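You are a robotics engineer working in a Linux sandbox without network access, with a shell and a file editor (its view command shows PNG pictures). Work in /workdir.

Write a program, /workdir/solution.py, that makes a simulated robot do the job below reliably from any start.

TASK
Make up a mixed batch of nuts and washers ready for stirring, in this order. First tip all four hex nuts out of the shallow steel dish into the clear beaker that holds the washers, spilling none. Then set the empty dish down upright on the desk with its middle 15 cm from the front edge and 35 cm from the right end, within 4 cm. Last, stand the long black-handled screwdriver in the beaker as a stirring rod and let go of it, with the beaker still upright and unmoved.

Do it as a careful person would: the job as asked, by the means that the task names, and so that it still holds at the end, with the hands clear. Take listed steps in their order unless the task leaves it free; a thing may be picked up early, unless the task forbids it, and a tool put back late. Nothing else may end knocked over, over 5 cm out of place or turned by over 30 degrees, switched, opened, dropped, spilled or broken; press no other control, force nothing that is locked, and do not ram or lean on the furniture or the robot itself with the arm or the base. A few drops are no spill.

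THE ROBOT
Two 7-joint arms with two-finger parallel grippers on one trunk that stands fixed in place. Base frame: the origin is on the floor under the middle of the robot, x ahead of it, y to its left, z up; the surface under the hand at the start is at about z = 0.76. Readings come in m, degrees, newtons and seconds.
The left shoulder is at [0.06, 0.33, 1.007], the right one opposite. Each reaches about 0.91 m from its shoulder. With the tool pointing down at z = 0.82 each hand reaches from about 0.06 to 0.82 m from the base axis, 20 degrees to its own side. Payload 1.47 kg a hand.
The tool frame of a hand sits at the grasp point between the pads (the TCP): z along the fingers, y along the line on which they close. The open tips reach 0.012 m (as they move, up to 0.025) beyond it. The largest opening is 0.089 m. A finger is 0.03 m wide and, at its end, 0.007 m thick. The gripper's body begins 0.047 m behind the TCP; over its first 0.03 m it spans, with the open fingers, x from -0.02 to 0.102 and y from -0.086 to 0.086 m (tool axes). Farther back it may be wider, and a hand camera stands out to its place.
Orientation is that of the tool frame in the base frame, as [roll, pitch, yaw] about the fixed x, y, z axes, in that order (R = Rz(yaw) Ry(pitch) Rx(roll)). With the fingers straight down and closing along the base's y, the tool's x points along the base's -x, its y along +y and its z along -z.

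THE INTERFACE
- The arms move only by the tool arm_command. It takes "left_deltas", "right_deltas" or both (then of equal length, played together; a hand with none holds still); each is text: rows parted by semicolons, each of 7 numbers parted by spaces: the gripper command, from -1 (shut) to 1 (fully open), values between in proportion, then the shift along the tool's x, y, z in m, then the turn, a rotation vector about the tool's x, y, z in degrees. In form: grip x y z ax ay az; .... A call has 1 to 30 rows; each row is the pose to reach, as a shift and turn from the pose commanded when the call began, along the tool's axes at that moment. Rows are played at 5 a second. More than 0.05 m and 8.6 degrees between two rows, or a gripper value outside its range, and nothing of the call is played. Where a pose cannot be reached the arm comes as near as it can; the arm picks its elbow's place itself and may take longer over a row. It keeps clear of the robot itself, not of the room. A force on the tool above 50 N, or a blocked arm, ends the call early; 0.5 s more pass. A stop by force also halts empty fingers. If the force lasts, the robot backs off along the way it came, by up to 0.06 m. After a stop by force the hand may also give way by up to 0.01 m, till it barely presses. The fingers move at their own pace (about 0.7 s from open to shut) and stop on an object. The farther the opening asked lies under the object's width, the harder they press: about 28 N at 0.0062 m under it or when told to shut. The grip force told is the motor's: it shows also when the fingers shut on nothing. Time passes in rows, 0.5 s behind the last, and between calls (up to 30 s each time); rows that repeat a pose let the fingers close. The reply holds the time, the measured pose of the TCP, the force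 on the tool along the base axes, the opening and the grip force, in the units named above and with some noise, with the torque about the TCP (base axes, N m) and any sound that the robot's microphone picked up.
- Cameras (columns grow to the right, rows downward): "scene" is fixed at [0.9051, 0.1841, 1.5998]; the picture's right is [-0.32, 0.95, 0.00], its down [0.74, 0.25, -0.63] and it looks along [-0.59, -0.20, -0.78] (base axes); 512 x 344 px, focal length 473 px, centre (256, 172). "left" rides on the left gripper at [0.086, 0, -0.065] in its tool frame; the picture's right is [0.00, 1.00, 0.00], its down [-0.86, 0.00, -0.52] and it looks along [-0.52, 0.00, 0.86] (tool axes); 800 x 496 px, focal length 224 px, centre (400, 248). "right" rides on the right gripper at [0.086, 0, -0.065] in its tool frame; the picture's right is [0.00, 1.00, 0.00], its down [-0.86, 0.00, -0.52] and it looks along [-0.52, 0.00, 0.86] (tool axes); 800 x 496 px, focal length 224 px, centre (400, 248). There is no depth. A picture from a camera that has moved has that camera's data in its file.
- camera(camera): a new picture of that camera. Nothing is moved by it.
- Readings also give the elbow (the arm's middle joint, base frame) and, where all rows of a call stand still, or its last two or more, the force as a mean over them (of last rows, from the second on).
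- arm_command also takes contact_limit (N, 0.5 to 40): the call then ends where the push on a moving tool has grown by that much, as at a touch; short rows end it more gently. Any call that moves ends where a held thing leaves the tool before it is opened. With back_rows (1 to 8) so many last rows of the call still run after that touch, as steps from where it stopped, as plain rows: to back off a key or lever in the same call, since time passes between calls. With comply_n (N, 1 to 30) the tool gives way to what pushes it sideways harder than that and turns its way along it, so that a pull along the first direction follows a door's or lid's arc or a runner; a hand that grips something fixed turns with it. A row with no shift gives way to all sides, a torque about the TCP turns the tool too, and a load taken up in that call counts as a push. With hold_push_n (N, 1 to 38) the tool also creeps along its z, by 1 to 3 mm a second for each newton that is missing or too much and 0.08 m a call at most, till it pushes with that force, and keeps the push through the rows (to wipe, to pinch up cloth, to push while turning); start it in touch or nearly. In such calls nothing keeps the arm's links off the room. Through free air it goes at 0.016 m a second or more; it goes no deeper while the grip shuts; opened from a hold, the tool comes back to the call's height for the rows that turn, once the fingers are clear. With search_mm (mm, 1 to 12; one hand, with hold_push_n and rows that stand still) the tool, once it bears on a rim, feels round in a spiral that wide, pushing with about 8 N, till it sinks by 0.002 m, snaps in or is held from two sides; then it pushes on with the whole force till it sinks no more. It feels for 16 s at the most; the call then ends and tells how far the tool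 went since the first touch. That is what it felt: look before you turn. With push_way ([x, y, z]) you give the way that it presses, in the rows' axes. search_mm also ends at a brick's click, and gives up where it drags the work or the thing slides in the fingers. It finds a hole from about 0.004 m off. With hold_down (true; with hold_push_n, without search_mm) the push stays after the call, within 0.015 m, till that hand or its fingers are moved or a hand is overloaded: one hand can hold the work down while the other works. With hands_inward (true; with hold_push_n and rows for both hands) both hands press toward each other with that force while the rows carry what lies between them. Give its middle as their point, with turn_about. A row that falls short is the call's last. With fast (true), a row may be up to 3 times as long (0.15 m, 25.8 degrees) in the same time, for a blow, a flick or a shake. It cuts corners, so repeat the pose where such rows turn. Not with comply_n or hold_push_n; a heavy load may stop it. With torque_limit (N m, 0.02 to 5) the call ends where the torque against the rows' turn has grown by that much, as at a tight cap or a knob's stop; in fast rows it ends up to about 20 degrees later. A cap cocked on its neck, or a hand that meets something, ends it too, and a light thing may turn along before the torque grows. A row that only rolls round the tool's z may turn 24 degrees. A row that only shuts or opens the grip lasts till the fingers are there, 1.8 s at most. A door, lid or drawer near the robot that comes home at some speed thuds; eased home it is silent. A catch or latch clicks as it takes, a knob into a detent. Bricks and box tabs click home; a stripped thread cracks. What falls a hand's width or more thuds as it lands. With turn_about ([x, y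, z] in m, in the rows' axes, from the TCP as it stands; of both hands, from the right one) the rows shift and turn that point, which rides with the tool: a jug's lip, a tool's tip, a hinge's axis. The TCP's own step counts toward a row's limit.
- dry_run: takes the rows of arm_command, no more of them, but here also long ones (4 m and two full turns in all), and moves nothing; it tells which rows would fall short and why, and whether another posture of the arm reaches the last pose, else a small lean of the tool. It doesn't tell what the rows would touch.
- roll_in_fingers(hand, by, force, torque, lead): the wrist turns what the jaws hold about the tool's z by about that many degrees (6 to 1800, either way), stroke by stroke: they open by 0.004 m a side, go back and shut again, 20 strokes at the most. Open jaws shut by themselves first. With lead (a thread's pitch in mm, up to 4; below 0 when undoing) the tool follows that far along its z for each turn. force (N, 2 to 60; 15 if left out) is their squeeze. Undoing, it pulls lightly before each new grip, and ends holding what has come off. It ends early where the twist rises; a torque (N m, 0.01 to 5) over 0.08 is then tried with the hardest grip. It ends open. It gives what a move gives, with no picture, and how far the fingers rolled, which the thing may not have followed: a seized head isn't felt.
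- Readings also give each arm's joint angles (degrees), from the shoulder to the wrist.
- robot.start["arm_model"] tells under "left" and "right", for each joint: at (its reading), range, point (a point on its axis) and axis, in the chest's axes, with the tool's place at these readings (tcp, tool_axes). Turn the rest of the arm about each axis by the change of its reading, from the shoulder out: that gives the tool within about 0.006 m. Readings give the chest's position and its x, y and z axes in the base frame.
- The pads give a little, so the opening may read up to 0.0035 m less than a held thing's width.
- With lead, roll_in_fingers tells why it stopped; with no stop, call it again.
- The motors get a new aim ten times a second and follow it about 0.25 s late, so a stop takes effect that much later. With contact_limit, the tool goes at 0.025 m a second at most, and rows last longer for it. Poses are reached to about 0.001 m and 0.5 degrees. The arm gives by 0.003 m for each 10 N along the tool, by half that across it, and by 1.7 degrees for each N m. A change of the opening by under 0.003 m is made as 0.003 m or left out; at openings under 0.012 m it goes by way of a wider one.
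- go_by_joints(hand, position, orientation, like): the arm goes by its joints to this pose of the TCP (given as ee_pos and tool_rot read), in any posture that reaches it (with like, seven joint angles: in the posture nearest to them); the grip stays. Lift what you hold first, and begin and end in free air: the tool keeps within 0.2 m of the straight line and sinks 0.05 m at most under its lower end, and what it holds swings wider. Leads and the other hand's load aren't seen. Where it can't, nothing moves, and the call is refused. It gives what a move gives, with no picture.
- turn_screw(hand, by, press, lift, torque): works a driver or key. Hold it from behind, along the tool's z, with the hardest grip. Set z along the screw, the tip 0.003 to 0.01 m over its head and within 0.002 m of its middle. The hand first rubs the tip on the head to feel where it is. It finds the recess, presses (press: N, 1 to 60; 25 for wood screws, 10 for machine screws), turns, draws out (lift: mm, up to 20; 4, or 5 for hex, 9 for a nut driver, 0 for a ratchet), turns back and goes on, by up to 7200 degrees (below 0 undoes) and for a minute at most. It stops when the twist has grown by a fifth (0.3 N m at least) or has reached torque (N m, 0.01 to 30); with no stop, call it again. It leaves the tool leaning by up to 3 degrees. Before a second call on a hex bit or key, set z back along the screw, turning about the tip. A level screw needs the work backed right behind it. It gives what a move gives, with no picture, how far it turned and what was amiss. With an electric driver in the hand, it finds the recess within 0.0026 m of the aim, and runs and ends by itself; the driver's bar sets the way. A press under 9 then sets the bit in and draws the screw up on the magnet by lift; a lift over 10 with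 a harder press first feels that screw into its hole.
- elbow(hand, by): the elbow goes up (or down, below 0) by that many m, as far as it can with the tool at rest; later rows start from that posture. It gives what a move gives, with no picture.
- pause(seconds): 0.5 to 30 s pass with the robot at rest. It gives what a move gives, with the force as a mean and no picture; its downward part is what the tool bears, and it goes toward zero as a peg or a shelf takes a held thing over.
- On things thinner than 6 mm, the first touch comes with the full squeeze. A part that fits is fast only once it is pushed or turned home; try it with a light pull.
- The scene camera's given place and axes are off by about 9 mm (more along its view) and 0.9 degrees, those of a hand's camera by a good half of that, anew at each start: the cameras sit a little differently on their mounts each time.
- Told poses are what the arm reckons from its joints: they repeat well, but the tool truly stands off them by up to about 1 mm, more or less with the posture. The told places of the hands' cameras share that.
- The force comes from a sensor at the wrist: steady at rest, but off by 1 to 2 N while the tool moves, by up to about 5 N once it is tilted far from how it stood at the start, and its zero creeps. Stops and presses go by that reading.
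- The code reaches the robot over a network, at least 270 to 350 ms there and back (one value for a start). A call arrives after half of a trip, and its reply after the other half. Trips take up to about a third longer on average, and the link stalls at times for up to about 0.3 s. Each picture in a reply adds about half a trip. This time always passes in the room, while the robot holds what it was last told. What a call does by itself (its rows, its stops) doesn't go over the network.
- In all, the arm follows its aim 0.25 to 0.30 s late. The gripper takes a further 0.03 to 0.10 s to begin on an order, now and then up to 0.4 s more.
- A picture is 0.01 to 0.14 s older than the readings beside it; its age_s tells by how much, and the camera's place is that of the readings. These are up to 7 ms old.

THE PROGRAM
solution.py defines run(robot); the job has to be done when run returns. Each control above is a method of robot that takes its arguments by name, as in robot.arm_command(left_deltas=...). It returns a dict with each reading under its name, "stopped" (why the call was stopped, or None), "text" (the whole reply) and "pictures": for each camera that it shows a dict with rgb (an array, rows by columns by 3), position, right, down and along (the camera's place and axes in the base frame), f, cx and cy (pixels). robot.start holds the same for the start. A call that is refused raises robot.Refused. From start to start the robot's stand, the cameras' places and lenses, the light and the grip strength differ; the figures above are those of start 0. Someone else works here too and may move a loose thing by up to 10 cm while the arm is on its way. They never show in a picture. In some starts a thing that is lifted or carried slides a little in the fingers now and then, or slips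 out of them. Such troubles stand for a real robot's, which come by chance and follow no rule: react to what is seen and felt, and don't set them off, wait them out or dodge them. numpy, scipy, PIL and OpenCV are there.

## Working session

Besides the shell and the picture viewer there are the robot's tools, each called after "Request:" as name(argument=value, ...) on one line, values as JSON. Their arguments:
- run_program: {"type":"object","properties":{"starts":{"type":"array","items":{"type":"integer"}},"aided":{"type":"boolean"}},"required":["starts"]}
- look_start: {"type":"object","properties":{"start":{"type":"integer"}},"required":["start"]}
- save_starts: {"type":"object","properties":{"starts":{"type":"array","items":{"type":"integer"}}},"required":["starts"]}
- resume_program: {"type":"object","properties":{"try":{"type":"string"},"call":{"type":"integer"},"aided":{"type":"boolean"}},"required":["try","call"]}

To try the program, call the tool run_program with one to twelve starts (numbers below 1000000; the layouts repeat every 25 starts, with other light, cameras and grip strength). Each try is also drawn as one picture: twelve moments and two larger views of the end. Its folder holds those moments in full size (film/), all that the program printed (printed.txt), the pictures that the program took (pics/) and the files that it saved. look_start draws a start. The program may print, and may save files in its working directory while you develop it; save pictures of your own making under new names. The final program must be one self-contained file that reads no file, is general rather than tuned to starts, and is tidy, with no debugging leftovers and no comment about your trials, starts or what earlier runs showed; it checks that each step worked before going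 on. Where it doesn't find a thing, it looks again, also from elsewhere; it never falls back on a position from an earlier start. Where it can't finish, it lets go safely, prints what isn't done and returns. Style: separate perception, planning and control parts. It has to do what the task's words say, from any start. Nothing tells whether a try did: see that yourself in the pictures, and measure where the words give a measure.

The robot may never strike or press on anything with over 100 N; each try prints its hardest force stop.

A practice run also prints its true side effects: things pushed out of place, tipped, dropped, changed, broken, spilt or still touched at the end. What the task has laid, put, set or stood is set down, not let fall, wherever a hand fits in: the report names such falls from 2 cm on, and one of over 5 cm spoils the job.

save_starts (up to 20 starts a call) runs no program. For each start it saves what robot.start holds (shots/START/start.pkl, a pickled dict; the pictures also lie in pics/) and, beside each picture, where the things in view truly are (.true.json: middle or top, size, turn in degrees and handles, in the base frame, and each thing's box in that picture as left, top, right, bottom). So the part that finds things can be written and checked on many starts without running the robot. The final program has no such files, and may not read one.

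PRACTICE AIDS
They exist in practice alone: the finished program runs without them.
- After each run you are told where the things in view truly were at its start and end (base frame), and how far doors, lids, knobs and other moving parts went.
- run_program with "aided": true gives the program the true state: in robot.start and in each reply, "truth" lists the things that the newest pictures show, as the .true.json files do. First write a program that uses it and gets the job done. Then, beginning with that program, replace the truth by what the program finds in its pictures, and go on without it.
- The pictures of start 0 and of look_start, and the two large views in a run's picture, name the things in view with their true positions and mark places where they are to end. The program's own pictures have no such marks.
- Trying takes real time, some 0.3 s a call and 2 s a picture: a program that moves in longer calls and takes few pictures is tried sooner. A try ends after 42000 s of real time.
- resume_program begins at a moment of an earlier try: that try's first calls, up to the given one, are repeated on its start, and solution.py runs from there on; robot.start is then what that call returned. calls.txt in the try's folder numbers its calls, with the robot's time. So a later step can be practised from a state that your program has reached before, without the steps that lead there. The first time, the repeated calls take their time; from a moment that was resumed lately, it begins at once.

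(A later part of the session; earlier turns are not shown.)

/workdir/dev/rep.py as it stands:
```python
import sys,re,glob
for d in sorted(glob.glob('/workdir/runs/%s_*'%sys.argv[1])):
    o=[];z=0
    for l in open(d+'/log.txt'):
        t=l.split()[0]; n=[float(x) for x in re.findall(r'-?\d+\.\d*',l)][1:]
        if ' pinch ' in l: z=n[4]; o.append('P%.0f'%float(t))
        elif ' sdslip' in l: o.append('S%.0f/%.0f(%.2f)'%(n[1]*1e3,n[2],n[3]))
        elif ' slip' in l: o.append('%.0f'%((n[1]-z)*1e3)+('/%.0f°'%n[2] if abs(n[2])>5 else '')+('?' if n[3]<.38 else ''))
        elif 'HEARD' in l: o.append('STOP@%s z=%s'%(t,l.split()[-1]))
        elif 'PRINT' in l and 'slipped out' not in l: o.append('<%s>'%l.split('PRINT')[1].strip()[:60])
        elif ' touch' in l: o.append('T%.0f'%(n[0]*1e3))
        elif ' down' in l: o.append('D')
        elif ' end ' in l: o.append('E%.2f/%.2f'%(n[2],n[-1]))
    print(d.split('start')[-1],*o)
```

Request:
run_program(starts=[200,201,202,203,204,205,206,207,208,209,210,211])

```text
start 200: the program ran to its end; ended at 208 s after 109 calls; force stops 0; side effects: none; picture: runs/014_start200/film.png
truly, at the start (base frame, m): fuse dish middle [0.54, -0.13, 0.77], turned -90.0 degrees; lab beaker middle [0.52, 0.032, 0.807], turned -90.0 degrees; nut middle [0.527, -0.117, 0.768], turned -90.0 degrees; nut middle [0.527, -0.143, 0.768], turned -90.0 degrees; nut middle [0.553, -0.117, 0.768], turned -90.0 degrees; nut middle [0.553, -0.143, 0.768], turned -90.0 degrees; desk front top [0.45, 0.25, 0.76], turned -90.0 degrees; flat screwdriver middle [0.472, 0.17, 0.769], turned -71.0 degrees
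truly, at the end (base frame, m): fuse dish middle [0.472, -0.201, 0.77], turned -100.0 degrees; lab beaker middle [0.52, 0.033, 0.807], turned -89.0 degrees; nut middle [0.528, 0.037, 0.768], turned -42.0 degrees; nut middle [0.514, 0.018, 0.771], turned 136.0 degrees; nut middle [0.521, 0.052, 0.772], turned 30.0 degrees; nut middle [0.54, 0.017, 0.775], turned -124.0 degrees; desk front top [0.45, 0.25, 0.76], turned -90.0 degrees; flat screwdriver middle [0.538, 0.034, 0.85], turned -62.0 degrees; tester switch middle [0.692, 0.319, 0.814], turned to -10.0 degrees (shut -10.0, open 10.0); fuse holder cap middle [0.692, 0.278, 0.821], turned -90.0 degrees; test probe middle [0.614, 0.512, 0.768], turned 108.0 degrees; test probe middle [0.64, 0.503, 0.768], turned 104.0 degrees; fuel gauge tester middle [0.721, 0.33, 0.795], turned -90.0 degrees
truly, parts that move: tester switch turns from -10 (shut) to 10 (open) degrees: -10 at the start, -10 to -10 on the way, -10 at the end; monitor power key slides from 0 (shut) to 1 (open) mm: -0 at the start, -0 to -0 on the way, -0 at the end; fuel gauge needle turns from 0 (shut) to 100 (open) degrees: -0 at the start, -0 to -0 on the way, -0 at the end; soldering iron power key slides from 0 (shut) to 1 (open) mm: -0 at the start, -0 to -0 on the way, -0 at the end
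53 Setback: the dish has slid in the fingers.

start 201: the program ran to its end; ended at 162 s after 79 calls; force stops 0; side effects: none; picture: runs/014_start201/film.png
truly, at the start (base frame, m): fuse dish middle [0.59, -0.18, 0.77], turned -90.0 degrees; lab beaker middle [0.57, -0.018, 0.807], turned -90.0 degrees; nut middle [0.577, -0.167, 0.768], turned -90.0 degrees; nut middle [0.577, -0.193, 0.768], turned -90.0 degrees; nut middle [0.603, -0.167, 0.768], turned -90.0 degrees; nut middle [0.603, -0.193, 0.768], turned -90.0 degrees; desk front top [0.5, 0.2, 0.76], turned -90.0 degrees; flat screwdriver middle [0.522, 0.12, 0.769], turned -71.0 degrees
truly, at the end (base frame, m): fuse dish middle [0.52, -0.263, 0.77], turned -100.0 degrees; lab beaker middle [0.57, -0.017, 0.807], turned -89.0 degrees; nut middle [0.558, -0.009, 0.771], turned -139.0 degrees; nut middle [0.587, -0.036, 0.775], turned -132.0 degrees; nut middle [0.566, -0.035, 0.771], turned -80.0 degrees; nut middle [0.587, -0.012, 0.77], turned 100.0 degrees; desk front top [0.5, 0.2, 0.76], turned -90.0 degrees; flat screwdriver middle [0.588, -0.017, 0.85], turned -62.0 degrees; test probe middle [0.664, 0.462, 0.768], turned 108.0 degrees; tester switch middle [0.742, 0.269, 0.814], turned to -10.0 degrees (shut -10.0, open 10.0); test probe middle [0.69, 0.453, 0.768], turned 104.0 degrees; fuse holder cap middle [0.742, 0.228, 0.821], turned -90.0 degrees
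truly, parts that move: tester switch turns from -10 (shut) to 10 (open) degrees: -10 at the start, -10 to -10 on the way, -10 at the end; keyboard tray slides from 0 (shut) to 280 (open) mm: 0 at the start, 0 to 0 on the way, 0 at the end; monitor power key slides from 0 (shut) to 1 (open) mm: -0 at the start, -0 to -0 on the way, -0 at the end; fuel gauge needle turns from 0 (shut) to 100 (open) degrees: -0 at the start, -0 to -0 on the way, -0 at the end; soldering iron power key slides from 0 (shut) to 1 (open) mm: -0 at the start, -0 to -0 on the way, -0 at the end

start 202: the program ran to its end; ended at 195 s after 98 calls; force stops 0; side effects: none; picture: runs/014_start202/film.png
truly, at the start (base frame, m): fuse dish middle [0.59, -0.08, 0.77], turned -90.0 degrees; lab beaker middle [0.57, 0.082, 0.807], turned -90.0 degrees; nut middle [0.577, -0.067, 0.768], turned -90.0 degrees; nut middle [0.577, -0.093, 0.768], turned -90.0 degrees; nut middle [0.603, -0.067, 0.768], turned -90.0 degrees; nut middle [0.603, -0.093, 0.768], turned -90.0 degrees; desk front top [0.5, 0.3, 0.76], turned -90.0 degrees; flat screwdriver middle [0.522, 0.22, 0.769], turned -71.0 degrees
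truly, at the end (base frame, m): fuse dish middle [0.519, -0.147, 0.77], turned -101.0 degrees; lab beaker middle [0.57, 0.082, 0.807], turned -90.0 degrees; nut middle [0.562, 0.091, 0.771], turned -68.0 degrees; nut middle [0.577, 0.059, 0.772], turned 168.0 degrees; nut middle [0.547, 0.085, 0.773], turned -81.0 degrees; nut middle [0.58, 0.099, 0.768], turned 165.0 degrees; desk front top [0.5, 0.3, 0.76], turned -90.0 degrees; flat screwdriver middle [0.587, 0.086, 0.85], turned -58.0 degrees; fuse holder cap middle [0.742, 0.328, 0.821], turned -90.0 degrees; tester switch middle [0.742, 0.369, 0.814], turned to -10.0 degrees (shut -10.0, open 10.0); washer middle [0.561, 0.096, 0.765], turned -93.0 degrees
truly, parts that move: tester switch turns from -10 (shut) to 10 (open) degrees: -10 at the start, -10 to -10 on the way, -10 at the end; keyboard tray slides from 0 (shut) to 280 (open) mm: 0 at the start, 0 to 0 on the way, 0 at the end; fuel gauge needle turns from 0 (shut) to 100 (open) degrees: -0 at the start, -0 to -0 on the way, -0 at the end; soldering iron power key slides from 0 (shut) to 1 (open) mm: -0 at the start, -0 to -0 on the way, -0 at the end
79 Setback: the dish slipped out of the fingers.

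start 203: the program ran to its end; ended at 160 s after 79 calls; force stops 0; side effects: none; picture: runs/014_start203/film.png
truly, at the start (base frame, m): fuse dish middle [0.59, -0.13, 0.77], turned -90.0 degrees; lab beaker middle [0.57, 0.032, 0.807], turned -90.0 degrees; nut middle [0.577, -0.117, 0.768], turned -90.0 degrees; nut middle [0.577, -0.143, 0.768], turned -90.0 degrees; nut middle [0.603, -0.117, 0.768], turned -90.0 degrees; nut middle [0.603, -0.143, 0.768], turned -90.0 degrees; desk front top [0.5, 0.25, 0.76], turned -90.0 degrees; flat screwdriver middle [0.522, 0.17, 0.769], turned -71.0 degrees
truly, at the end (base frame, m): fuse dish middle [0.518, -0.205, 0.77], turned -89.0 degrees; lab beaker middle [0.57, 0.032, 0.807], turned -90.0 degrees; nut middle [0.553, 0.039, 0.773], turned -112.0 degrees; nut middle [0.576, 0.032, 0.77], turned -93.0 degrees; nut middle [0.565, 0.053, 0.773], turned 35.0 degrees; nut middle [0.593, 0.037, 0.772], turned -60.0 degrees; desk front top [0.5, 0.25, 0.76], turned -90.0 degrees; flat screwdriver middle [0.587, 0.035, 0.851], turned -62.0 degrees; tester switch middle [0.742, 0.319, 0.814], turned to -10.0 degrees (shut -10.0, open 10.0); fuse holder cap middle [0.742, 0.278, 0.821], turned -90.0 degrees; test probe middle [0.664, 0.512, 0.768], turned 108.0 degrees
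truly, parts that move: tester switch turns from -10 (shut) to 10 (open) degrees: -10 at the start, -10 to -10 on the way, -10 at the end; monitor power key slides from 0 (shut) to 1 (open) mm: -0 at the start, -0 to -0 on the way, -0 at the end; fuel gauge needle turns from 0 (shut) to 100 (open) degrees: -0 at the start, -0 to -0 on the way, -0 at the end; soldering iron power key slides from 0 (shut) to 1 (open) mm: -0 at the start, -0 to -0 on the way, -0 at the end

start 204: the program ran to its end; ended at 166 s after 79 calls; force stops 0; side effects: none; picture: runs/014_start204/film.png
truly, at the start (base frame, m): fuse dish middle [0.54, -0.13, 0.77], turned -90.0 degrees; lab beaker middle [0.52, 0.032, 0.807], turned -90.0 degrees; nut middle [0.527, -0.117, 0.768], turned -90.0 degrees; nut middle [0.527, -0.143, 0.768], turned -90.0 degrees; nut middle [0.553, -0.117, 0.768], turned -90.0 degrees; nut middle [0.553, -0.143, 0.768], turned -90.0 degrees; desk front top [0.45, 0.25, 0.76], turned -90.0 degrees; flat screwdriver middle [0.472, 0.17, 0.769], turned -71.0 degrees
truly, at the end (base frame, m): fuse dish middle [0.47, -0.204, 0.77], turned -101.0 degrees; lab beaker middle [0.52, 0.032, 0.807], turned -90.0 degrees; nut middle [0.505, 0.04, 0.771], turned 27.0 degrees; nut middle [0.535, 0.039, 0.769], turned 10.0 degrees; nut middle [0.504, 0.04, 0.783], turned 61.0 degrees; nut middle [0.54, 0.028, 0.775], turned 22.0 degrees; desk front top [0.45, 0.25, 0.76], turned -90.0 degrees; flat screwdriver middle [0.537, 0.035, 0.851], turned -62.0 degrees; tester switch middle [0.692, 0.319, 0.814], turned to -10.0 degrees (shut -10.0, open 10.0); fuse holder cap middle [0.692, 0.278, 0.821], turned -90.0 degrees; test probe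 middle [0.614, 0.512, 0.768], turned 108.0 degrees; test probe middle [0.64, 0.503, 0.768], turned 104.0 degrees; fuel gauge tester middle [0.721, 0.33, 0.795], turned -90.0 degrees
truly, parts that move: tester switch turns from -10 (shut) to 10 (open) degrees: -10 at the start, -10 to -10 on the way, -10 at the end; monitor power key slides from 0 (shut) to 1 (open) mm: -0 at the start, -0 to -0 on the way, -0 at the end; soldering iron power key slides from 0 (shut) to 1 (open) mm: -0 at the start, -0 to -0 on the way, -0 at the end

start 205: the program ran to its end; ended at 242 s after 126 calls; force stops 0; side effects: none; picture: runs/014_start205/film.png
truly, at the start (base frame, m): fuse dish middle [0.59, -0.18, 0.77], turned -90.0 degrees; lab beaker middle [0.57, -0.018, 0.807], turned -90.0 degrees; nut middle [0.577, -0.167, 0.768], turned -90.0 degrees; nut middle [0.577, -0.193, 0.768], turned -90.0 degrees; nut middle [0.603, -0.167, 0.768], turned -90.0 degrees; nut middle [0.603, -0.193, 0.768], turned -90.0 degrees; desk front top [0.5, 0.2, 0.76], turned -90.0 degrees; flat screwdriver middle [0.522, 0.12, 0.769], turned -71.0 degrees
truly, at the end (base frame, m): fuse dish middle [0.52, -0.253, 0.77], turned -102.0 degrees; lab beaker middle [0.57, -0.018, 0.807], turned -90.0 degrees; nut middle [0.568, -0.003, 0.772], turned 129.0 degrees; nut middle [0.551, -0.01, 0.771], turned 107.0 degrees; nut middle [0.587, -0.007, 0.772], turned 167.0 degrees; nut middle [0.585, -0.024, 0.771], turned 133.0 degrees; desk front top [0.5, 0.2, 0.76], turned -90.0 degrees; flat screwdriver middle [0.588, -0.016, 0.85], turned -61.0 degrees; test probe middle [0.664, 0.462, 0.768], turned 108.0 degrees; tester switch middle [0.742, 0.269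, 0.814], turned to -10.0 degrees (shut -10.0, open 10.0); test probe middle [0.69, 0.453, 0.768], turned 104.0 degrees; fuse holder cap middle [0.742, 0.228, 0.821], turned -90.0 degrees
truly, parts that move: tester switch turns from -10 (shut) to 10 (open) degrees: -10 at the start, -10 to -10 on the way, -10 at the end; keyboard tray slides from 0 (shut) to 280 (open) mm: 0 at the start, 0 to 0 on the way, 0 at the end; monitor power key slides from 0 (shut) to 1 (open) mm: -0 at the start, -0 to -0 on the way, -0 at the end; fuel gauge needle turns from 0 (shut) to 100 (open) degrees: -0 at the start, -0 to -0 on the way, -0 at the end; soldering iron power key slides from 0 (shut) to 1 (open) mm: -0 at the start, -0 to -0 on the way, -0 at the end
85 Setback: the dish did not come to rest on the desk.
130 Setback: the dish slipped out of the fingers.

start 206: the program ran to its end; ended at 265 s after 142 calls; force stops 0; side effects: none; picture: runs/014_start206/film.png
truly, at the start (base frame, m): fuse dish middle [0.59, -0.08, 0.77], turned -90.0 degrees; lab beaker middle [0.57, 0.082, 0.807], turned -90.0 degrees; nut middle [0.577, -0.067, 0.768], turned -90.0 degrees; nut middle [0.577, -0.093, 0.768], turned -90.0 degrees; nut middle [0.603, -0.067, 0.768], turned -90.0 degrees; nut middle [0.603, -0.093, 0.768], turned -90.0 degrees; desk front top [0.5, 0.3, 0.76], turned -90.0 degrees; flat screwdriver middle [0.522, 0.22, 0.769], turned -71.0 degrees
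truly, at the end (base frame, m): fuse dish middle [0.519, -0.157, 0.77], turned -117.0 degrees; lab beaker middle [0.569, 0.083, 0.807], turned -90.0 degrees; nut middle [0.565, 0.101, 0.775], turned 50.0 degrees; nut middle [0.587, 0.098, 0.772], turned -35.0 degrees; nut middle [0.588, 0.093, 0.788], turned -74.0 degrees; nut middle [0.591, 0.08, 0.771], turned -103.0 degrees; desk front top [0.5, 0.3, 0.76], turned -90.0 degrees; flat screwdriver middle [0.586, 0.088, 0.85], turned -60.0 degrees; fuse holder cap middle [0.742, 0.328, 0.821], turned -90.0 degrees; tester switch middle [0.742, 0.369, 0.814], turned to -10.0 degrees (shut -10.0, open 10.0)
truly, parts that move: tester switch turns from -10 (shut) to 10 (open) degrees: -10 at the start, -10 to -10 on the way, -10 at the end; fuel gauge needle turns from 0 (shut) to 100 (open) degrees: -0 at the start, -0 to -0 on the way, -0 at the end; soldering iron power key slides from 0 (shut) to 1 (open) mm: -0 at the start, -0 to -0 on the way, -0 at the end; monitor power key slides from 0 (shut) to 1 (open) mm: -0 at the start, -0 to -0 on the way, -0 at the end
52 Setback: the dish has slid in the fingers.
102 Setback: the dish has slid in the fingers.
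264 Not as asked: a nut seems to lie on the desk.

start 207: the program ran to its end; ended at 155 s after 79 calls; force stops 0; side effects: none; picture: runs/014_start207/film.png
truly, at the start (base frame, m): fuse dish middle [0.59, -0.13, 0.77], turned -90.0 degrees; lab beaker middle [0.57, 0.032, 0.807], turned -90.0 degrees; nut middle [0.577, -0.117, 0.768], turned -90.0 degrees; nut middle [0.577, -0.143, 0.768], turned -90.0 degrees; nut middle [0.603, -0.117, 0.768], turned -90.0 degrees; nut middle [0.603, -0.143, 0.768], turned -90.0 degrees; desk front top [0.5, 0.25, 0.76], turned -90.0 degrees; flat screwdriver middle [0.522, 0.17, 0.769], turned -71.0 degrees
truly, at the end (base frame, m): fuse dish middle [0.517, -0.2, 0.77], turned -92.0 degrees; lab beaker middle [0.57, 0.032, 0.807], turned -90.0 degrees; nut middle [0.573, 0.031, 0.77], turned -17.0 degrees; nut middle [0.582, 0.047, 0.768], turned 33.0 degrees; nut middle [0.585, 0.015, 0.774], turned 23.0 degrees; nut middle [0.579, 0.049, 0.776], turned 26.0 degrees; desk front top [0.5, 0.25, 0.76], turned -90.0 degrees; flat screwdriver middle [0.588, 0.035, 0.85], turned -62.0 degrees; tester switch middle [0.742, 0.319, 0.814], turned to -10.0 degrees (shut -10.0, open 10.0); fuse holder cap middle [0.742, 0.278, 0.821], turned -90.0 degrees; test probe middle [0.664, 0.512, 0.768], turned 108.0 degrees
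truly, parts that move: tester switch turns from -10 (shut) to 10 (open) degrees: -10 at the start, -10 to -10 on the way, -10 at the end; monitor power key slides from 0 (shut) to 1 (open) mm: -0 at the start, -0 to -0 on the way, -0 at the end; fuel gauge needle turns from 0 (shut) to 100 (open) degrees: -0 at the start, -0 to -0 on the way, -0 at the end; soldering iron power key slides from 0 (shut) to 1 (open) mm: -0 at the start, -0 to -0 on the way, -0 at the end

start 208: the program ran to its end; ended at 156 s after 79 calls; force stops 0; side effects: none; picture: runs/014_start208/film.png
truly, at the start (base frame, m): fuse dish middle [0.54, -0.13, 0.77], turned -90.0 degrees; lab beaker middle [0.52, 0.032, 0.807], turned -90.0 degrees; nut middle [0.527, -0.117, 0.768], turned -90.0 degrees; nut middle [0.527, -0.143, 0.768], turned -90.0 degrees; nut middle [0.553, -0.117, 0.768], turned -90.0 degrees; nut middle [0.553, -0.143, 0.768], turned -90.0 degrees; desk front top [0.45, 0.25, 0.76], turned -90.0 degrees; flat screwdriver middle [0.472, 0.17, 0.769], turned -71.0 degrees; washer middle [0.512, 0.043, 0.765], turned -90.0 degrees; washer middle [0.512, 0.017, 0.765], turned -90.0 degrees
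truly, at the end (base frame, m): fuse dish middle [0.469, -0.208, 0.77], turned -100.0 degrees; lab beaker middle [0.52, 0.032, 0.807], turned -90.0 degrees; nut middle [0.53, 0.035, 0.775], turned -96.0 degrees; nut middle [0.53, 0.015, 0.77], turned 2.0 degrees; nut middle [0.513, 0.025, 0.771], turned -160.0 degrees; nut middle [0.542, 0.032, 0.775], turned 123.0 degrees; desk front top [0.45, 0.25, 0.76], turned -90.0 degrees; flat screwdriver middle [0.538, 0.034, 0.85], turned -63.0 degrees; tester switch middle [0.692, 0.319, 0.814], turned to -10.0 degrees (shut -10.0, open 10.0); fuse holder cap middle [0.692, 0.278, 0.821], turned -90.0 degrees; test probe middle [0.614, 0.512, 0.768], turned 108.0 degrees; test probe middle [0.639, 0.503, 0.768], turned 104.0 degrees; fuel gauge tester middle [0.72, 0.33, 0.795], turned -90.0 degrees
truly, parts that move: tester switch turns from -10 (shut) to 10 (open) degrees: -10 at the start, -10 to -10 on the way, -10 at the end; monitor power key slides from 0 (shut) to 1 (open) mm: -0 at the start, -0 to -0 on the way, -0 at the end; soldering iron power key slides from 0 (shut) to 1 (open) mm: -0 at the start, -0 to -0 on the way, -0 at the end

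start 209: the program ran to its end; ended at 160 s after 79 calls; force stops 0; side effects: none; picture: runs/014_start209/film.png
truly, at the start (base frame, m): fuse dish middle [0.59, -0.18, 0.77], turned -90.0 degrees; lab beaker middle [0.57, -0.018, 0.807], turned -90.0 degrees; nut middle [0.577, -0.167, 0.768], turned -90.0 degrees; nut middle [0.577, -0.193, 0.768], turned -90.0 degrees; nut middle [0.603, -0.167, 0.768], turned -90.0 degrees; nut middle [0.603, -0.193, 0.768], turned -90.0 degrees; desk front top [0.5, 0.2, 0.76], turned -90.0 degrees; flat screwdriver middle [0.522, 0.12, 0.769], turned -71.0 degrees
truly, at the end (base frame, m): fuse dish middle [0.515, -0.26, 0.77], turned -100.0 degrees; lab beaker middle [0.57, -0.018, 0.807], turned -90.0 degrees; nut middle [0.555, -0.003, 0.775], turned 19.0 degrees; nut middle [0.562, -0.02, 0.771], turned 174.0 degrees; nut middle [0.586, -0.02, 0.775], turned -148.0 degrees; nut middle [0.588, -0.032, 0.771], turned 79.0 degrees; desk front top [0.5, 0.2, 0.76], turned -90.0 degrees; flat screwdriver middle [0.588, -0.016, 0.85], turned -63.0 degrees; test probe middle [0.664, 0.462, 0.768], turned 108.0 degrees; tester switch middle [0.742, 0.269, 0.814], turned to -10.0 degrees (shut -10.0, open 10.0); test probe middle [0.69, 0.453, 0.768], turned 104.0 degrees; fuse holder cap middle [0.742, 0.228, 0.821], turned -90.0 degrees
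truly, parts that move: tester switch turns from -10 (shut) to 10 (open) degrees: -10 at the start, -10 to -10 on the way, -10 at the end; monitor power key slides from 0 (shut) to 1 (open) mm: -0 at the start, -0 to -0 on the way, -0 at the end; fuel gauge needle turns from 0 (shut) to 100 (open) degrees: -0 at the start, -0 to -0 on the way, -0 at the end; soldering iron power key slides from 0 (shut) to 1 (open) mm: -0 at the start, -0 to -0 on the way, -0 at the end

start 210: the program ran to its end; ended at 161 s after 79 calls; force stops 0; side effects: none; picture: runs/014_start210/film.png
truly, at the start (base frame, m): fuse dish middle [0.59, -0.08, 0.77], turned -90.0 degrees; lab beaker middle [0.57, 0.082, 0.807], turned -90.0 degrees; nut middle [0.577, -0.067, 0.768], turned -90.0 degrees; nut middle [0.577, -0.093, 0.768], turned -90.0 degrees; nut middle [0.603, -0.067, 0.768], turned -90.0 degrees; nut middle [0.603, -0.093, 0.768], turned -90.0 degrees; desk front top [0.5, 0.3, 0.76], turned -90.0 degrees; flat screwdriver middle [0.522, 0.22, 0.769], turned -71.0 degrees
truly, at the end (base frame, m): fuse dish middle [0.52, -0.149, 0.77], turned -101.0 degrees; lab beaker middle [0.57, 0.083, 0.807], turned -91.0 degrees; nut middle [0.568, 0.101, 0.768], turned -61.0 degrees; nut middle [0.548, 0.081, 0.771], turned 113.0 degrees; nut middle [0.586, 0.08, 0.771], turned 18.0 degrees; nut middle [0.568, 0.077, 0.771], turned -79.0 degrees; desk front top [0.5, 0.3, 0.76], turned -90.0 degrees; flat screwdriver middle [0.587, 0.086, 0.85], turned -60.0 degrees; fuse holder cap middle [0.742, 0.328, 0.821], turned -90.0 degrees; tester switch middle [0.742, 0.369, 0.814], turned to -10.0 degrees (shut -10.0, open 10.0)
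truly, parts that move: tester switch turns from -10 (shut) to 10 (open) degrees: -10 at the start, -10 to -10 on the way, -10 at the end; soldering iron power key slides from 0 (shut) to 1 (open) mm: -0 at the start, -0 to -0 on the way, -0 at the end

start 211: the program ran to its end; ended at 161 s after 79 calls; force stops 0; side effects: none; picture: runs/014_start211/film.png
truly, at the start (base frame, m): fuse dish middle [0.59, -0.13, 0.77], turned -90.0 degrees; lab beaker middle [0.57, 0.032, 0.807], turned -90.0 degrees; nut middle [0.577, -0.117, 0.768], turned -90.0 degrees; nut middle [0.577, -0.143, 0.768], turned -90.0 degrees; nut middle [0.603, -0.117, 0.768], turned -90.0 degrees; nut middle [0.603, -0.143, 0.768], turned -90.0 degrees; desk front top [0.5, 0.25, 0.76], turned -90.0 degrees; flat screwdriver middle [0.522, 0.17, 0.769], turned -71.0 degrees
truly, at the end (base frame, m): fuse dish middle [0.519, -0.202, 0.77], turned -91.0 degrees; lab beaker middle [0.57, 0.032, 0.807], turned -90.0 degrees; nut middle [0.56, 0.05, 0.779], turned 137.0 degrees; nut middle [0.563, 0.046, 0.771], turned 140.0 degrees; nut middle [0.58, 0.042, 0.772], turned 87.0 degrees; nut middle [0.591, 0.041, 0.772], turned -68.0 degrees; desk front top [0.5, 0.25, 0.76], turned -90.0 degrees; flat screwdriver middle [0.588, 0.034, 0.851], turned -62.0 degrees; tester switch middle [0.742, 0.319, 0.814], turned to -10.0 degrees (shut -10.0, open 10.0); fuse holder cap middle [0.742, 0.278, 0.821], turned -90.0 degrees; test probe middle [0.664, 0.512, 0.768], turned 108.0 degrees
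truly, parts that move: tester switch turns from -10 (shut) to 10 (open) degrees: -10 at the start, -10 to -10 on the way, -10 at the end; fuel gauge needle turns from 0 (shut) to 100 (open) degrees: -0 at the start, -0 to -0 on the way, -0 at the end; soldering iron power key slides from 0 (shut) to 1 (open) mm: -0 at the start, -0 to -0 on the way, -0 at the end
```

```bash
cd /workdir/dev && ls && wc -l parts/* && python3 rep.py 014
```

```text
T.py
aided1.py
aided2.py
base.py
build.py
data.py
devhook.py
ed.py
inj_fault.py
inj_move.py
kin.py
mont.py
parts
parts_right
rep.py
sol.py
t_25.py
t_30.py
t_37.py
t_55.py
t_a.py
t_cal.py
t_cal2.py
t_desk.py
t_det.py
t_det2.py
t_held.py
t_ht.py
t_m.py
t_marg.py
t_nut.py
t_ov.py
t_pb.py
t_pen.py
t_pen2.py
t_prof.py
t_r.py
t_sd.py
t_sd2.py
vis.py
   82 parts/00_head.py
   80 parts/10_view.py
   83 parts/12_calib.py
  100 parts/14_fit.py
  237 parts/16_things.py
  233 parts/20_plan.py
  487 parts/30_control.py
 1302 total
200 P44 2 3 12 <Setback: the dish has slid in the fingers.> 12 D P95 2 2 3 5 10/-6° 10/-7° D S-0/2(0.62) S1/2(0.55) S2/4(0.34) T7 E0.57/0.48
201 P44 2 1 2 2 4 4 D S-2/2(0.62) S-2/1(0.58) S-2/2(0.39) T3 E0.57/0.58Traceback (most recent call last):
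  File "/workdir/dev/rep.py", line 8, in <module>
    elif ' slip' in l: o.append('%.0f'%((n[1]-z)*1e3)+('/%.0f°'%n[2] if abs(n[2])>5 else '')+('?' if n[3]<.38 else ''))
                                         ~^^^
IndexError: list index out of range
```

```bash
cd /workdir/dev && cat parts/00_head.py parts/30_control.py
```

```text
"""Tip the nuts into the beaker, set the dish down at its place, stand the screwdriver in the beaker.

The file has three parts: perception (what the hand cameras show), planning (which poses to take)
and control (moving the arms and checking every step).  Lengths are in metres, angles in degrees.
"""
from collections import namedtuple
from itertools import combinations

import cv2
import numpy as np
from scipy.ndimage import correlate1d, maximum_filter1d
from scipy.optimize import least_squares
from scipy.spatial.transform import Rotation

# The task's measures.
GOAL_FROM_FRONT = 0.15
GOAL_FROM_RIGHT = 0.35
DESK_HEIGHT = 0.76

# The things.
DISH_RADIUS = 0.0495
DISH_HEIGHT = 0.019
DISH_WALL_LEAN = 21.0
BEAKER_RADIUS = 0.0345
BEAKER_HEIGHT = 0.095
DRIVER_LENGTH = 0.194
DRIVER_SLOPE = 3.0

# The hands.
FULL_GAP = 0.0888
FINGER_REACH = 0.0245
PAD_END = np.array([0.0, 0.0, 0.017])
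SHOULDER = {'left': np.array([0.06, 0.33]), 'right': np.array([0.06, -0.33])}

UP = np.array([0.0, 0.0, 1.0])
POINTING_DOWN = np.diag([-1.0, 1.0, -1.0])


class Pose(namedtuple('Pose', 'place axes')):
    """A frame: its origin, and its axes as the columns of a matrix."""

    def point(self, local):
        return self.place + np.asarray(local) @ self.axes.T

    def then(self, inner):
        """A frame that is given within this one."""
        return Pose(self.point(inner.place), self.axes @ inner.axes)

    def inverse(self):
        return Pose(-self.place @ self.axes, self.axes.T)

    def shifted(self, shift):
        return Pose(self.place + shift, self.axes)

    def advanced(self, distance):
        """This frame, moved along its own z."""
        return self.shifted(distance * self.axes[:, 2])


def heading(angle):
    """The level unit vector at this angle from the base's x."""
    angle = np.radians(angle)
    return np.stack([np.cos(angle), np.sin(angle), np.zeros_like(angle)], -1)


def bearing(vector):
    return float(np.degrees(np.arctan2(vector[1], vector[0])))


def about(axis, angle):
    """The matrix of a turn about this axis."""
    return Rotation.from_rotvec(unit(np.asarray(axis, float)) * np.radians(angle)).as_matrix()


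def unit(vectors):
    return vectors / np.maximum(np.linalg.norm(vectors, axis=-1, keepdims=True), 1e-9)


def apart(a, b):
    """The level distance between two places."""
    return float(np.hypot(a[0] - b[0], a[1] - b[1]))


# ======================================================================================================
# Control
# ======================================================================================================

class Setback(Exception):
    """A step did not work as meant and may be tried again."""


class Unfinished(Exception):
    """The job cannot be carried on."""


class Arm:
    """One arm, moved through poses in the base frame."""
    FREE, CARRY, GENTLE = (0.04, 7.5), (0.02, 5.0), (0.006, 2.0)

    def __init__(self, robot, hand):
        self.robot, self.hand = robot, hand
        self.reading = robot.start
        self.asked_gap = FULL_GAP
        self.mount = np.zeros(6)
        self.held = self.hold = self.first_hold = self.first_slip = None

    @property
    def pose(self):
        return Pose(np.array(self.reading[self.hand + '_ee_pos'], float),
                    Rotation.from_euler('xyz', self.reading[self.hand + '_tool_rot'], degrees=True).as_matrix())

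    @property
    def gap(self):
        return self.reading[self.hand + '_finger_gap']

    @property
    def load(self):
        """The pose of the held thing."""
        return self.pose.then(self.hold)

    def look(self):
        picture = self.robot.camera(camera=self.hand)['pictures'][self.hand]
        return View(picture, self.hand, self.pose, self.gap, self.mount)

    def rows(self, poses):
        grip, here, rows = 2 * self.asked_gap / FULL_GAP - 1, self.pose.inverse(), []
        for pose in poses:
            change = here.then(pose)
            turn = Rotation.from_matrix(change.axes).as_rotvec(degrees=True)
            rows.append(' '.join(f'{value:.5f}' for value in (grip, *change.place, *turn)))
        return {self.hand + '_deltas': '; '.join(rows)}

    def reaches(self, poses):
        return 'fall short' not in self.robot.dry_run(**self.rows(poses))['text']

    def play(self, poses, **options):
        """Play the poses; tell whether that ended early."""
        for first in range(0, len(poses), 30):
            try:
                self.reading = self.robot.arm_command(**self.rows(poses[first:first + 30]), **options)
            except self.robot.Refused as refusal:
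                raise Setback(f'a move of the {self.hand} arm was refused: {refusal}') from refusal
            if self.held and self.gap < 0.002:
                lost, self.held = self.held, None
                raise Setback(f'the {lost} slipped out of the fingers')
            if self.reading['stopped']:
                return True
        return False

    def move(self, waypoints, pace, slack=0.01):
        """Move through free air and check the arrival."""
        poses = []
        for start, end in zip([self.pose, *waypoints], waypoints):
            poses += steps_between(start, end, *pace)
        if self.play(poses):
            raise Setback(f'the {self.hand} arm was stopped: {self.reading["stopped"]}')
        left_over = self.pose.inverse().then(poses[-1])
        if np.linalg.norm(left_over.place) + 0.1 * Rotation.from_matrix(left_over.axes).magnitude() > slack:
            raise Setback(f'the {self.hand} arm fell short')

    def travel(self, pose, gap=None, slack=0.01):
        """Take the empty hand to a pose, over the things on the desk."""
        waypoints = route(self.hand, self.pose, pose)
        if gap is not None and self.pose.place[2] < TRAVEL_HEIGHT - 0.04:
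            self.move(waypoints[:1], self.FREE)
        self.asked_gap = self.asked_gap if gap is None else gap
        self.move(waypoints, self.FREE, slack)

    def carry(self, frames, pace, slack=0.01):
        """Take the held thing through these poses."""
        self.move([holding(frame, self.hold) for frame in frames], pace, slack)

    def feel_toward(self, pose, force, stride=0.002):
        """Move slowly toward a pose; tell whether the tool touched something on the way."""
        return self.play(steps_between(self.pose, pose, stride, 2.0), contact_limit=force)

    def set_gap(self, gap):
        self.asked_gap = gap
        self.play([self.pose])

    def take(self, name, hold, slip=0.0):
        """Note a fresh hold, and what the cameras measure for it as the zero of later slips."""
        self.held, self.hold, self.first_hold, self.first_slip = name, hold, hold, slip

    def follow(self, slip):
        """Bring the hold up to date with a measured slip; return how far the thing has slid toward the tips."""
        change = slip - self.first_slip
        self.hold = Pose(*(part[0] for part in slipped(self.first_hold, change[None])))
        return change[1]

    def release(self, gap):
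        self.held = None
        self.set_gap(gap)


class Job:
    """The three steps, each checked with the cameras and tried again after a setback."""
    FINDERS = {'dish': (find_dish, 0.38), 'beaker': (find_beaker, 0.42), 'screwdriver': (find_driver, 0.48)}

    def __init__(self, robot):
        self.robot = robot
        self.left, self.right = Arm(robot, 'left'), Arm(robot, 'right')
        self.wood = self.desk = self.first_views = None
        self.places = {}
        self.bad_pinches = []
        self.tipped = self.dish_was_set_down = False
        self.not_done = ['tip the nuts into the beaker', 'set the dish down at its place',
                         'stand the screwdriver in the beaker']
        self.faults = set()

    def run(self):
        self.attempt(self.survey, 2)
        for step in (self.tip_nuts, self.place_dish, self.stand_driver):
            self.attempt(step, 7)
            self.not_done.pop(0)

    def attempt(self, step, tries):
        for _ in range(tries):
            try:
                return step()
            except Setback as setback:
                print(f'Setback: {setback}.')
            self.clear_hands()
            if self.left.held:
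                raise Unfinished(f'the {self.left.held} could not be put down')
        raise Unfinished('too many setbacks')

    def clear_hands(self):
        """Put down what is held where it was taken from, and take both hands out of the way."""
        for arm in (self.left, self.right):
            for _ in range(3):
                try:
                    if arm.held == 'dish':
                        self.set_dish_down(self.places['dish'])
                    elif arm.held == 'screwdriver':
                        self.lay_driver_down()
                    arm.travel(REST[arm.hand], FULL_GAP, slack=0.1)
                    break
                except Setback as setback:
                    print(f'Setback: {setback}.')

    # ---- Looking ------------------------------------------------------------------------------------

    def survey(self):
        """Look over the desk with both hands, calibrate their cameras and find the desk's edges and the things."""
        views = []
        for poses in SURVEYS:
            fresh = []
            for arm in (self.left, self.right):
                for pose in poses[arm.hand]:
                    arm.travel(pose, slack=0.1)
                    fresh.append(arm.look())
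                arm.travel(REST[arm.hand], slack=0.1)
            views += fresh
            self.wood = wood_warmth(views)
            mounts, agreeing = calibrate(views, self.wood)
            self.left.mount, self.right.mount = mounts['left'], mounts['right']
            self.desk = find_desk(views, self.wood)
            if self.desk is None or agreeing < 40:
                continue
            self.first_views = self.first_views or fresh
            front = self.desk.corner[0]
            if all([self.spot(name, fresh, ((front, -0.6), (front + 0.4, 0.6))) for name in self.FINDERS]):
                return
        raise Setback('the desk or a thing on it was not found')

    def spot(self, name, views, corners=None):
        """Find a thing in these views, by default round its last place; tell whether it was found."""
        finder, least = self.FINDERS[name]
        if corners is None:
            corners = (self.places[name][:2] - 0.14, self.places[name][:2] + 0.14)
        match = finder(views, self.wood, *corners)
        NOTE('spot', name, match)
        if match.score >= least:
            self.places[name] = match.at
        return match.score >= least

    def locate(self, name, arm):
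        """Find a thing anew with an empty hand, from one viewpoint after another."""
        for pose in viewpoints(arm.hand, name, self.places[name]):
            arm.travel(pose, FULL_GAP, slack=0.1)
            view = arm.look()
            if self.spot(name, [view]):
                return view
        self.clear_hands()
        self.survey()
        raise Setback(f'the {name} had to be sought all over the desk')

    def recheck(self, name, view, tolerance):
        """Make sure that a thing is still about where it was last seen."""
        before = self.places[name]
        if not self.spot(name, [view]):
            raise Setback(f'the {name} is not to be seen at its place')
        if apart(self.places[name], before) > tolerance:
            raise Setback(f'the {name} has moved')

    def heed_beaker(self, view):
        """Before a hand goes down near the beaker, make sure that this view does not plainly show it elsewhere."""
        place = self.places['beaker']
        match = find_beaker([view], self.wood, place - 0.14, place + 0.14)
        NOTE('heed', match)
        if match.score > 0.55 and apart(match.at, place) > 0.025:
            self.places['beaker'] = match.at
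            raise Setback('the beaker has moved')

    # ---- The dish -----------------------------------------------------------------------------------

    def pinch_heading(self, place):
        """The best heading at which the arm reaches the wall of the dish standing at this place."""
        for angle in pinch_headings(place, self.places['beaker'], self.bad_pinches):
            pinch = pinch_pose(place, angle)
            if self.left.reaches([pinch.advanced(-0.11), pinch]):
                return angle
        raise Setback("the dish's place is out of reach")

    def pick_dish(self):
        """Pinch the dish's wall and lift the dish a little."""
        arm = self.left
        angle = self.pinch_heading(self.places['dish'])
        arm.travel(pinch_pose(self.places['dish'], angle).advanced(-0.11), PINCH_GAP)
        view = arm.look()
        self.recheck('dish', view, 0.015)
        self.heed_beaker(view)
        arm.move([pinch_pose(self.places['dish'], angle).advanced(-0.03)], Arm.CARRY)
        self.recheck('dish', arm.look(), 0.006)
        pinch = pinch_pose(self.places['dish'], angle)
        if not arm.feel_toward(pinch, 3.0, 0.004):
            arm.set_gap(0.012)
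            arm.feel_toward(pinch.advanced(0.008), 2.0, 0.001)
        deep_enough = arm.pose.place[2] < pinch.place[2] + 0.0005
        if deep_enough:
            arm.set_gap(0.0)
        hold = pinch_hold(arm.pose, angle)
        match = find_dish_slip(arm.look(), self.wood, hold)
        NOTE('pinch', angle, arm.pose.place[2] - pinch.place[2], arm.gap, match)
        if not (deep_enough and 0.002 < arm.gap < 0.011 and match.score > 0.45):
            self.bad_pinches.append(angle)
            self.leave_dish()
            raise Setback('the fingers did not get a proper hold of the dish')
        arm.take('dish', hold, match.at)
        self.dish_was_set_down = False
        arm.move([arm.pose.shifted(0.025 * UP)], Arm.GENTLE)
        self.check_dish(0.0055)

    def look_at_dish(self):
        """See how the dish sits in the fingers: the view, and how far it has slid (None if that doesn't show)."""
        view = self.left.look()
        match = find_dish_slip(view, self.wood, self.left.first_hold)
        NOTE('slip', match)
        return view, self.left.follow(match.at) if match.score > 0.32 else None

    def check_dish(self, allowed):
        view, slid = self.look_at_dish()
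        if slid is None or slid > allowed:
            raise Setback('the dish has slid in the fingers')
        return view

    def leave_dish(self):
        self.left.release(PINCH_GAP)
        self.left.move([self.left.pose.advanced(-0.03)], Arm.GENTLE)
        self.left.move([self.left.pose.advanced(-0.08)], Arm.CARRY)

    def set_dish_down(self, place):
        """Carry the level dish over a place, lower it till it touches and let go."""
        arm = self.left
        angle = self.pinch_heading(place)
        arm.carry(dish_route(arm.load, place, angle, self.places['beaker']), Arm.CARRY)
        self.look_at_dish()
        touched = arm.feel_toward(holding(level_dish(place, angle, -0.008), arm.hold), 2.0, 0.001)
        NOTE('down', touched, arm.load.place)
        if not touched or arm.load.place[2] > DESK_HEIGHT + DISH_HEIGHT + 0.01:
            arm.move([arm.pose.shifted(0.03 * UP)], Arm.GENTLE)
            raise Setback('the dish did not come to rest on the desk')
        self.places['dish'], self.dish_was_set_down = np.array(place), True
        self.leave_dish()

    def tilt_dish(self, pour, tilts):
        self.left.carry([tipped_dish(self.places['beaker'], pour, tilt) for tilt in tilts], (0.02, 7.5))

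    def aim_dish(self):
        """Bring the dish half tilted over the beaker, and see that the beaker is there; return the way to tip."""
        arm = self.left
        for _ in range(4):
            beaker = self.places['beaker']
            for pour in pour_options(beaker):
                if arm.reaches([holding(tipped_dish(beaker, pour, tilt), arm.hold) for tilt in range(0, 121, 15)]):
                    break
            else:
                raise Unfinished('the beaker is out of reach')
            NOTE('pour', pour)
            arm.carry([tipped_dish(beaker, pour, 0)], (0.015, 4.0))
            self.check_dish(0.007)
            self.tilt_dish(pour, HALF_TILT[1:])
            view, slid = self.look_at_dish()
            view.hide(dish_outline(arm.load))
            match = glass_rim_near(view, beaker)
            NOTE('confirm', match)
            loose = slid is not None and slid > 0.009
            if not loose and match.score > 0.58 and apart(match.at, beaker) < 0.008:
                return pour
            self.tilt_dish(pour, HALF_TILT[::-2])
            if loose:
                raise Setback('the dish has slid in the fingers')
            self.locate_beaker_past_dish(pour.grip)
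        raise Setback('the dish could not be brought over the beaker')

    def locate_beaker_past_dish(self, angle):
        for frame in dish_viewpoints(self.places['beaker'], angle):
            self.left.carry([frame], Arm.CARRY, slack=0.1)
            view = self.check_dish(0.009)
            view.hide(dish_outline(self.left.load))
            if self.spot('beaker', [view]):
                return
        raise Setback('the beaker is not to be seen')

    def tip_nuts(self):
        arm = self.left
        self.locate('beaker', arm)
        view = self.locate('dish', arm)
        if self.tipped and not has_nuts(view, level_dish(self.places['dish'], 0.0)):
            return
        self.spot('beaker', [view])
        self.pick_dish()
        arm.carry([level_dish(arm.load.place, bearing(arm.load.axes[:, 0]), DISH_CARRY_LIFT)], Arm.CARRY)
        self.check_dish(0.007)
        pour = self.aim_dish()
        self.tipped = True
        self.tilt_dish(pour, FULL_TILT)
        self.tilt_dish(pour, TILT_BACK)
        if has_nuts(self.look_at_dish()[0], arm.load):
            raise Setback('there are still nuts in the dish')

    def place_dish(self):
        arm, goal = self.left, self.desk.place(GOAL_FROM_FRONT, GOAL_FROM_RIGHT)
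        if not arm.held:
            self.spot('beaker', [self.locate('dish', arm)])
            if self.dish_was_set_down and apart(self.places['dish'], goal) < 0.02:
                return
            self.pick_dish()
        self.set_dish_down(goal)
        self.recheck('dish', arm.look(), 0.02)

    # ---- The screwdriver ----------------------------------------------------------------------------

    def pick_driver(self):
        """Grip the handle with the left hand, as deep as the desk allows, and lift the screwdriver a little."""
        arm, lying = self.left, self.places['screwdriver']
        room = off_beaker(hand_points(handle_pose(lying), 0.05), self.places['beaker'])
        if room < -0.01:
            raise Unfinished('the screwdriver lies too close to the beaker')
        arm.travel(handle_pose(lying).shifted(0.14 * UP), 0.05 if room > 0.008 else 0.036)
        arm.move([handle_pose(lying).shifted(0.06 * UP)], Arm.CARRY)
        self.recheck('screwdriver', arm.look(), 0.012)
        self.heed_beaker(self.right.look())
        lying = self.places['screwdriver'] = across_only(lying, self.places['screwdriver'])
        grip = handle_pose(lying)
        if not arm.feel_toward(grip.shifted(0.004 * UP), 3.0, 0.004):
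            arm.set_gap(0.034)
            arm.feel_toward(grip.shifted(-0.003 * UP), 1.5, 0.001)
        deep_enough = arm.pose.place[2] < grip.place[2] + 0.005
        if deep_enough:
            arm.set_gap(0.0)
        NOTE('grip', arm.pose.place[2] - grip.place[2], arm.gap)
        if not (deep_enough and 0.019 < arm.gap < 0.031):
            self.leave_lying_driver()
            raise Setback('the fingers did not get a proper hold of the screwdriver')
        arm.take('screwdriver', arm.pose.inverse().then(lying_frame(lying)))
        arm.move([arm.pose.shifted(0.025 * UP)], Arm.GENTLE)
        if self.look_at_driver()[1] > 0.0035:
            raise Setback('the screwdriver has slid in the fingers')

    def look_at_driver(self):
        """See how the screwdriver sits in the fingers: the watching hand's view, and how far it has slid."""
        view = self.right.look()
        match = find_driver_slip(view, self.left.pose, self.left.first_hold)
        NOTE('sdslip', match)
        return view, self.left.follow(match.at) if match.score > 0.25 else 0.0

    def leave_lying_driver(self):
        self.left.release(0.05)
        self.left.move([self.left.pose.shifted(0.05 * UP)], Arm.CARRY)

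    def lay_driver_down(self):
        """Lay the held screwdriver back where it was taken from."""
        arm, lying = self.left, lying_frame(self.places['screwdriver'])
        arm.carry(driver_route_back(arm.load, lying.shifted(0.02 * UP)), Arm.CARRY)
        arm.feel_toward(holding(lying.shifted(-0.008 * UP), arm.hold), 1.5)
        self.leave_lying_driver()

    def watch_beaker(self):
        """Put the right hand where it sees the beaker from the side; return its views from above and from there."""
        above = self.locate('beaker', self.right)
        self.right.travel(watch_pose(self.places['beaker']), slack=0.1)
        return [above, self.right.look()]

    def look_for_spill(self, views):
        """Note it if something small and new lies on the desk, other than the things of the job."""
        known = [(self.places['beaker'], BEAKER_RADIUS + 0.005), (self.places['dish'], DISH_RADIUS + 0.01),
                 *((point, 0.025) for point in lying_frame(self.places['screwdriver']).point(DRIVER_SPINE))]
        for stray in find_strays(self.first_views, views, self.wood, self.places['beaker']):
            if all(apart(stray, place) > radius for place, radius in known):
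                self.faults.add('a nut seems to lie on the desk')

    def aim_driver(self):
        """Bring the screwdriver's tip over the beaker, and see that the beaker is there; return the way it leans."""
        arm = self.left
        for _ in range(4):
            beaker = self.places['beaker']
            for angle in standing_headings(beaker):
                stages = driver_stages(beaker, angle)
                if arm.reaches([holding(frame, arm.hold) for frame in stages]):
                    break
            else:
                raise Unfinished('the beaker is out of reach')
            arm.carry(driver_route(arm.load, stages[0], arm.hold, beaker), Arm.CARRY)
            if not self.spot('beaker', [self.look_at_driver()[0]]):
                break
            if apart(self.places['beaker'], beaker) < 0.008:
                self.places['beaker'] = beaker
                return angle
            self.right.travel(watch_pose(self.places['beaker']), slack=0.1)
            self.spot('beaker', [self.right.look()])
        raise Setback('the screwdriver could not be brought over the beaker')

    def stand_driver(self):
        arm = self.left
        arm.travel(REST[arm.hand], FULL_GAP, slack=0.1)
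        views = self.watch_beaker()
        self.locate('screwdriver', arm)
        self.look_for_spill(views)
        self.pick_driver()
        self.spot('beaker', [self.right.look()])
        angle = self.aim_driver()
        beaker = self.places['beaker']
        *way_in, floor = driver_stages(beaker, angle)
        arm.carry(way_in, (0.01, 3.0))
        self.look_at_driver()
        if not arm.feel_toward(holding(floor, arm.hold), 1.5):
            raise Setback("the screwdriver did not touch the beaker's floor")
        NOTE('touch', arm.load.place[2] - DESK_HEIGHT)
        arm.carry([leaning_driver(beaker, angle, arm.load.place[2] - DESK_HEIGHT)], (0.005, 1.0))
        arm.release(0.035)
        self.robot.pause(seconds=1.0)
        arm.set_gap(0.07)
        arm.move([arm.pose.advanced(-0.08)], (0.01, 3.0))
        views = [arm.look(), self.right.look()]
        arm.move([arm.pose.shifted(0.08 * UP)], Arm.FREE, slack=0.1)
        self.check_standing(views)

    def check_standing(self, views):
        """See that the beaker is upright at its place, with the screwdriver standing in it."""
        beaker = beaker_near(views, self.wood, self.places['beaker'])
        standing = find_standing_driver(views, self.wood, beaker.at)
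        NOTE('end', beaker, standing)
        if standing.score < 0.35:
            raise Setback('the screwdriver is not to be seen in the beaker')
        if beaker.score < 0.35 or apart(beaker.at, self.places['beaker']) > 0.01:
            self.faults.add('the beaker does not seem to stand where it stood')


def run(robot):
    job = Job(robot)
    try:
        job.run()
    except Unfinished as reason:
        print(f'Giving up: {reason}. Not done: {"; ".join(job.not_done)}.')
    job.clear_hands()
    for fault in sorted(job.faults):
        print(f'Not as asked: {fault}.')
```

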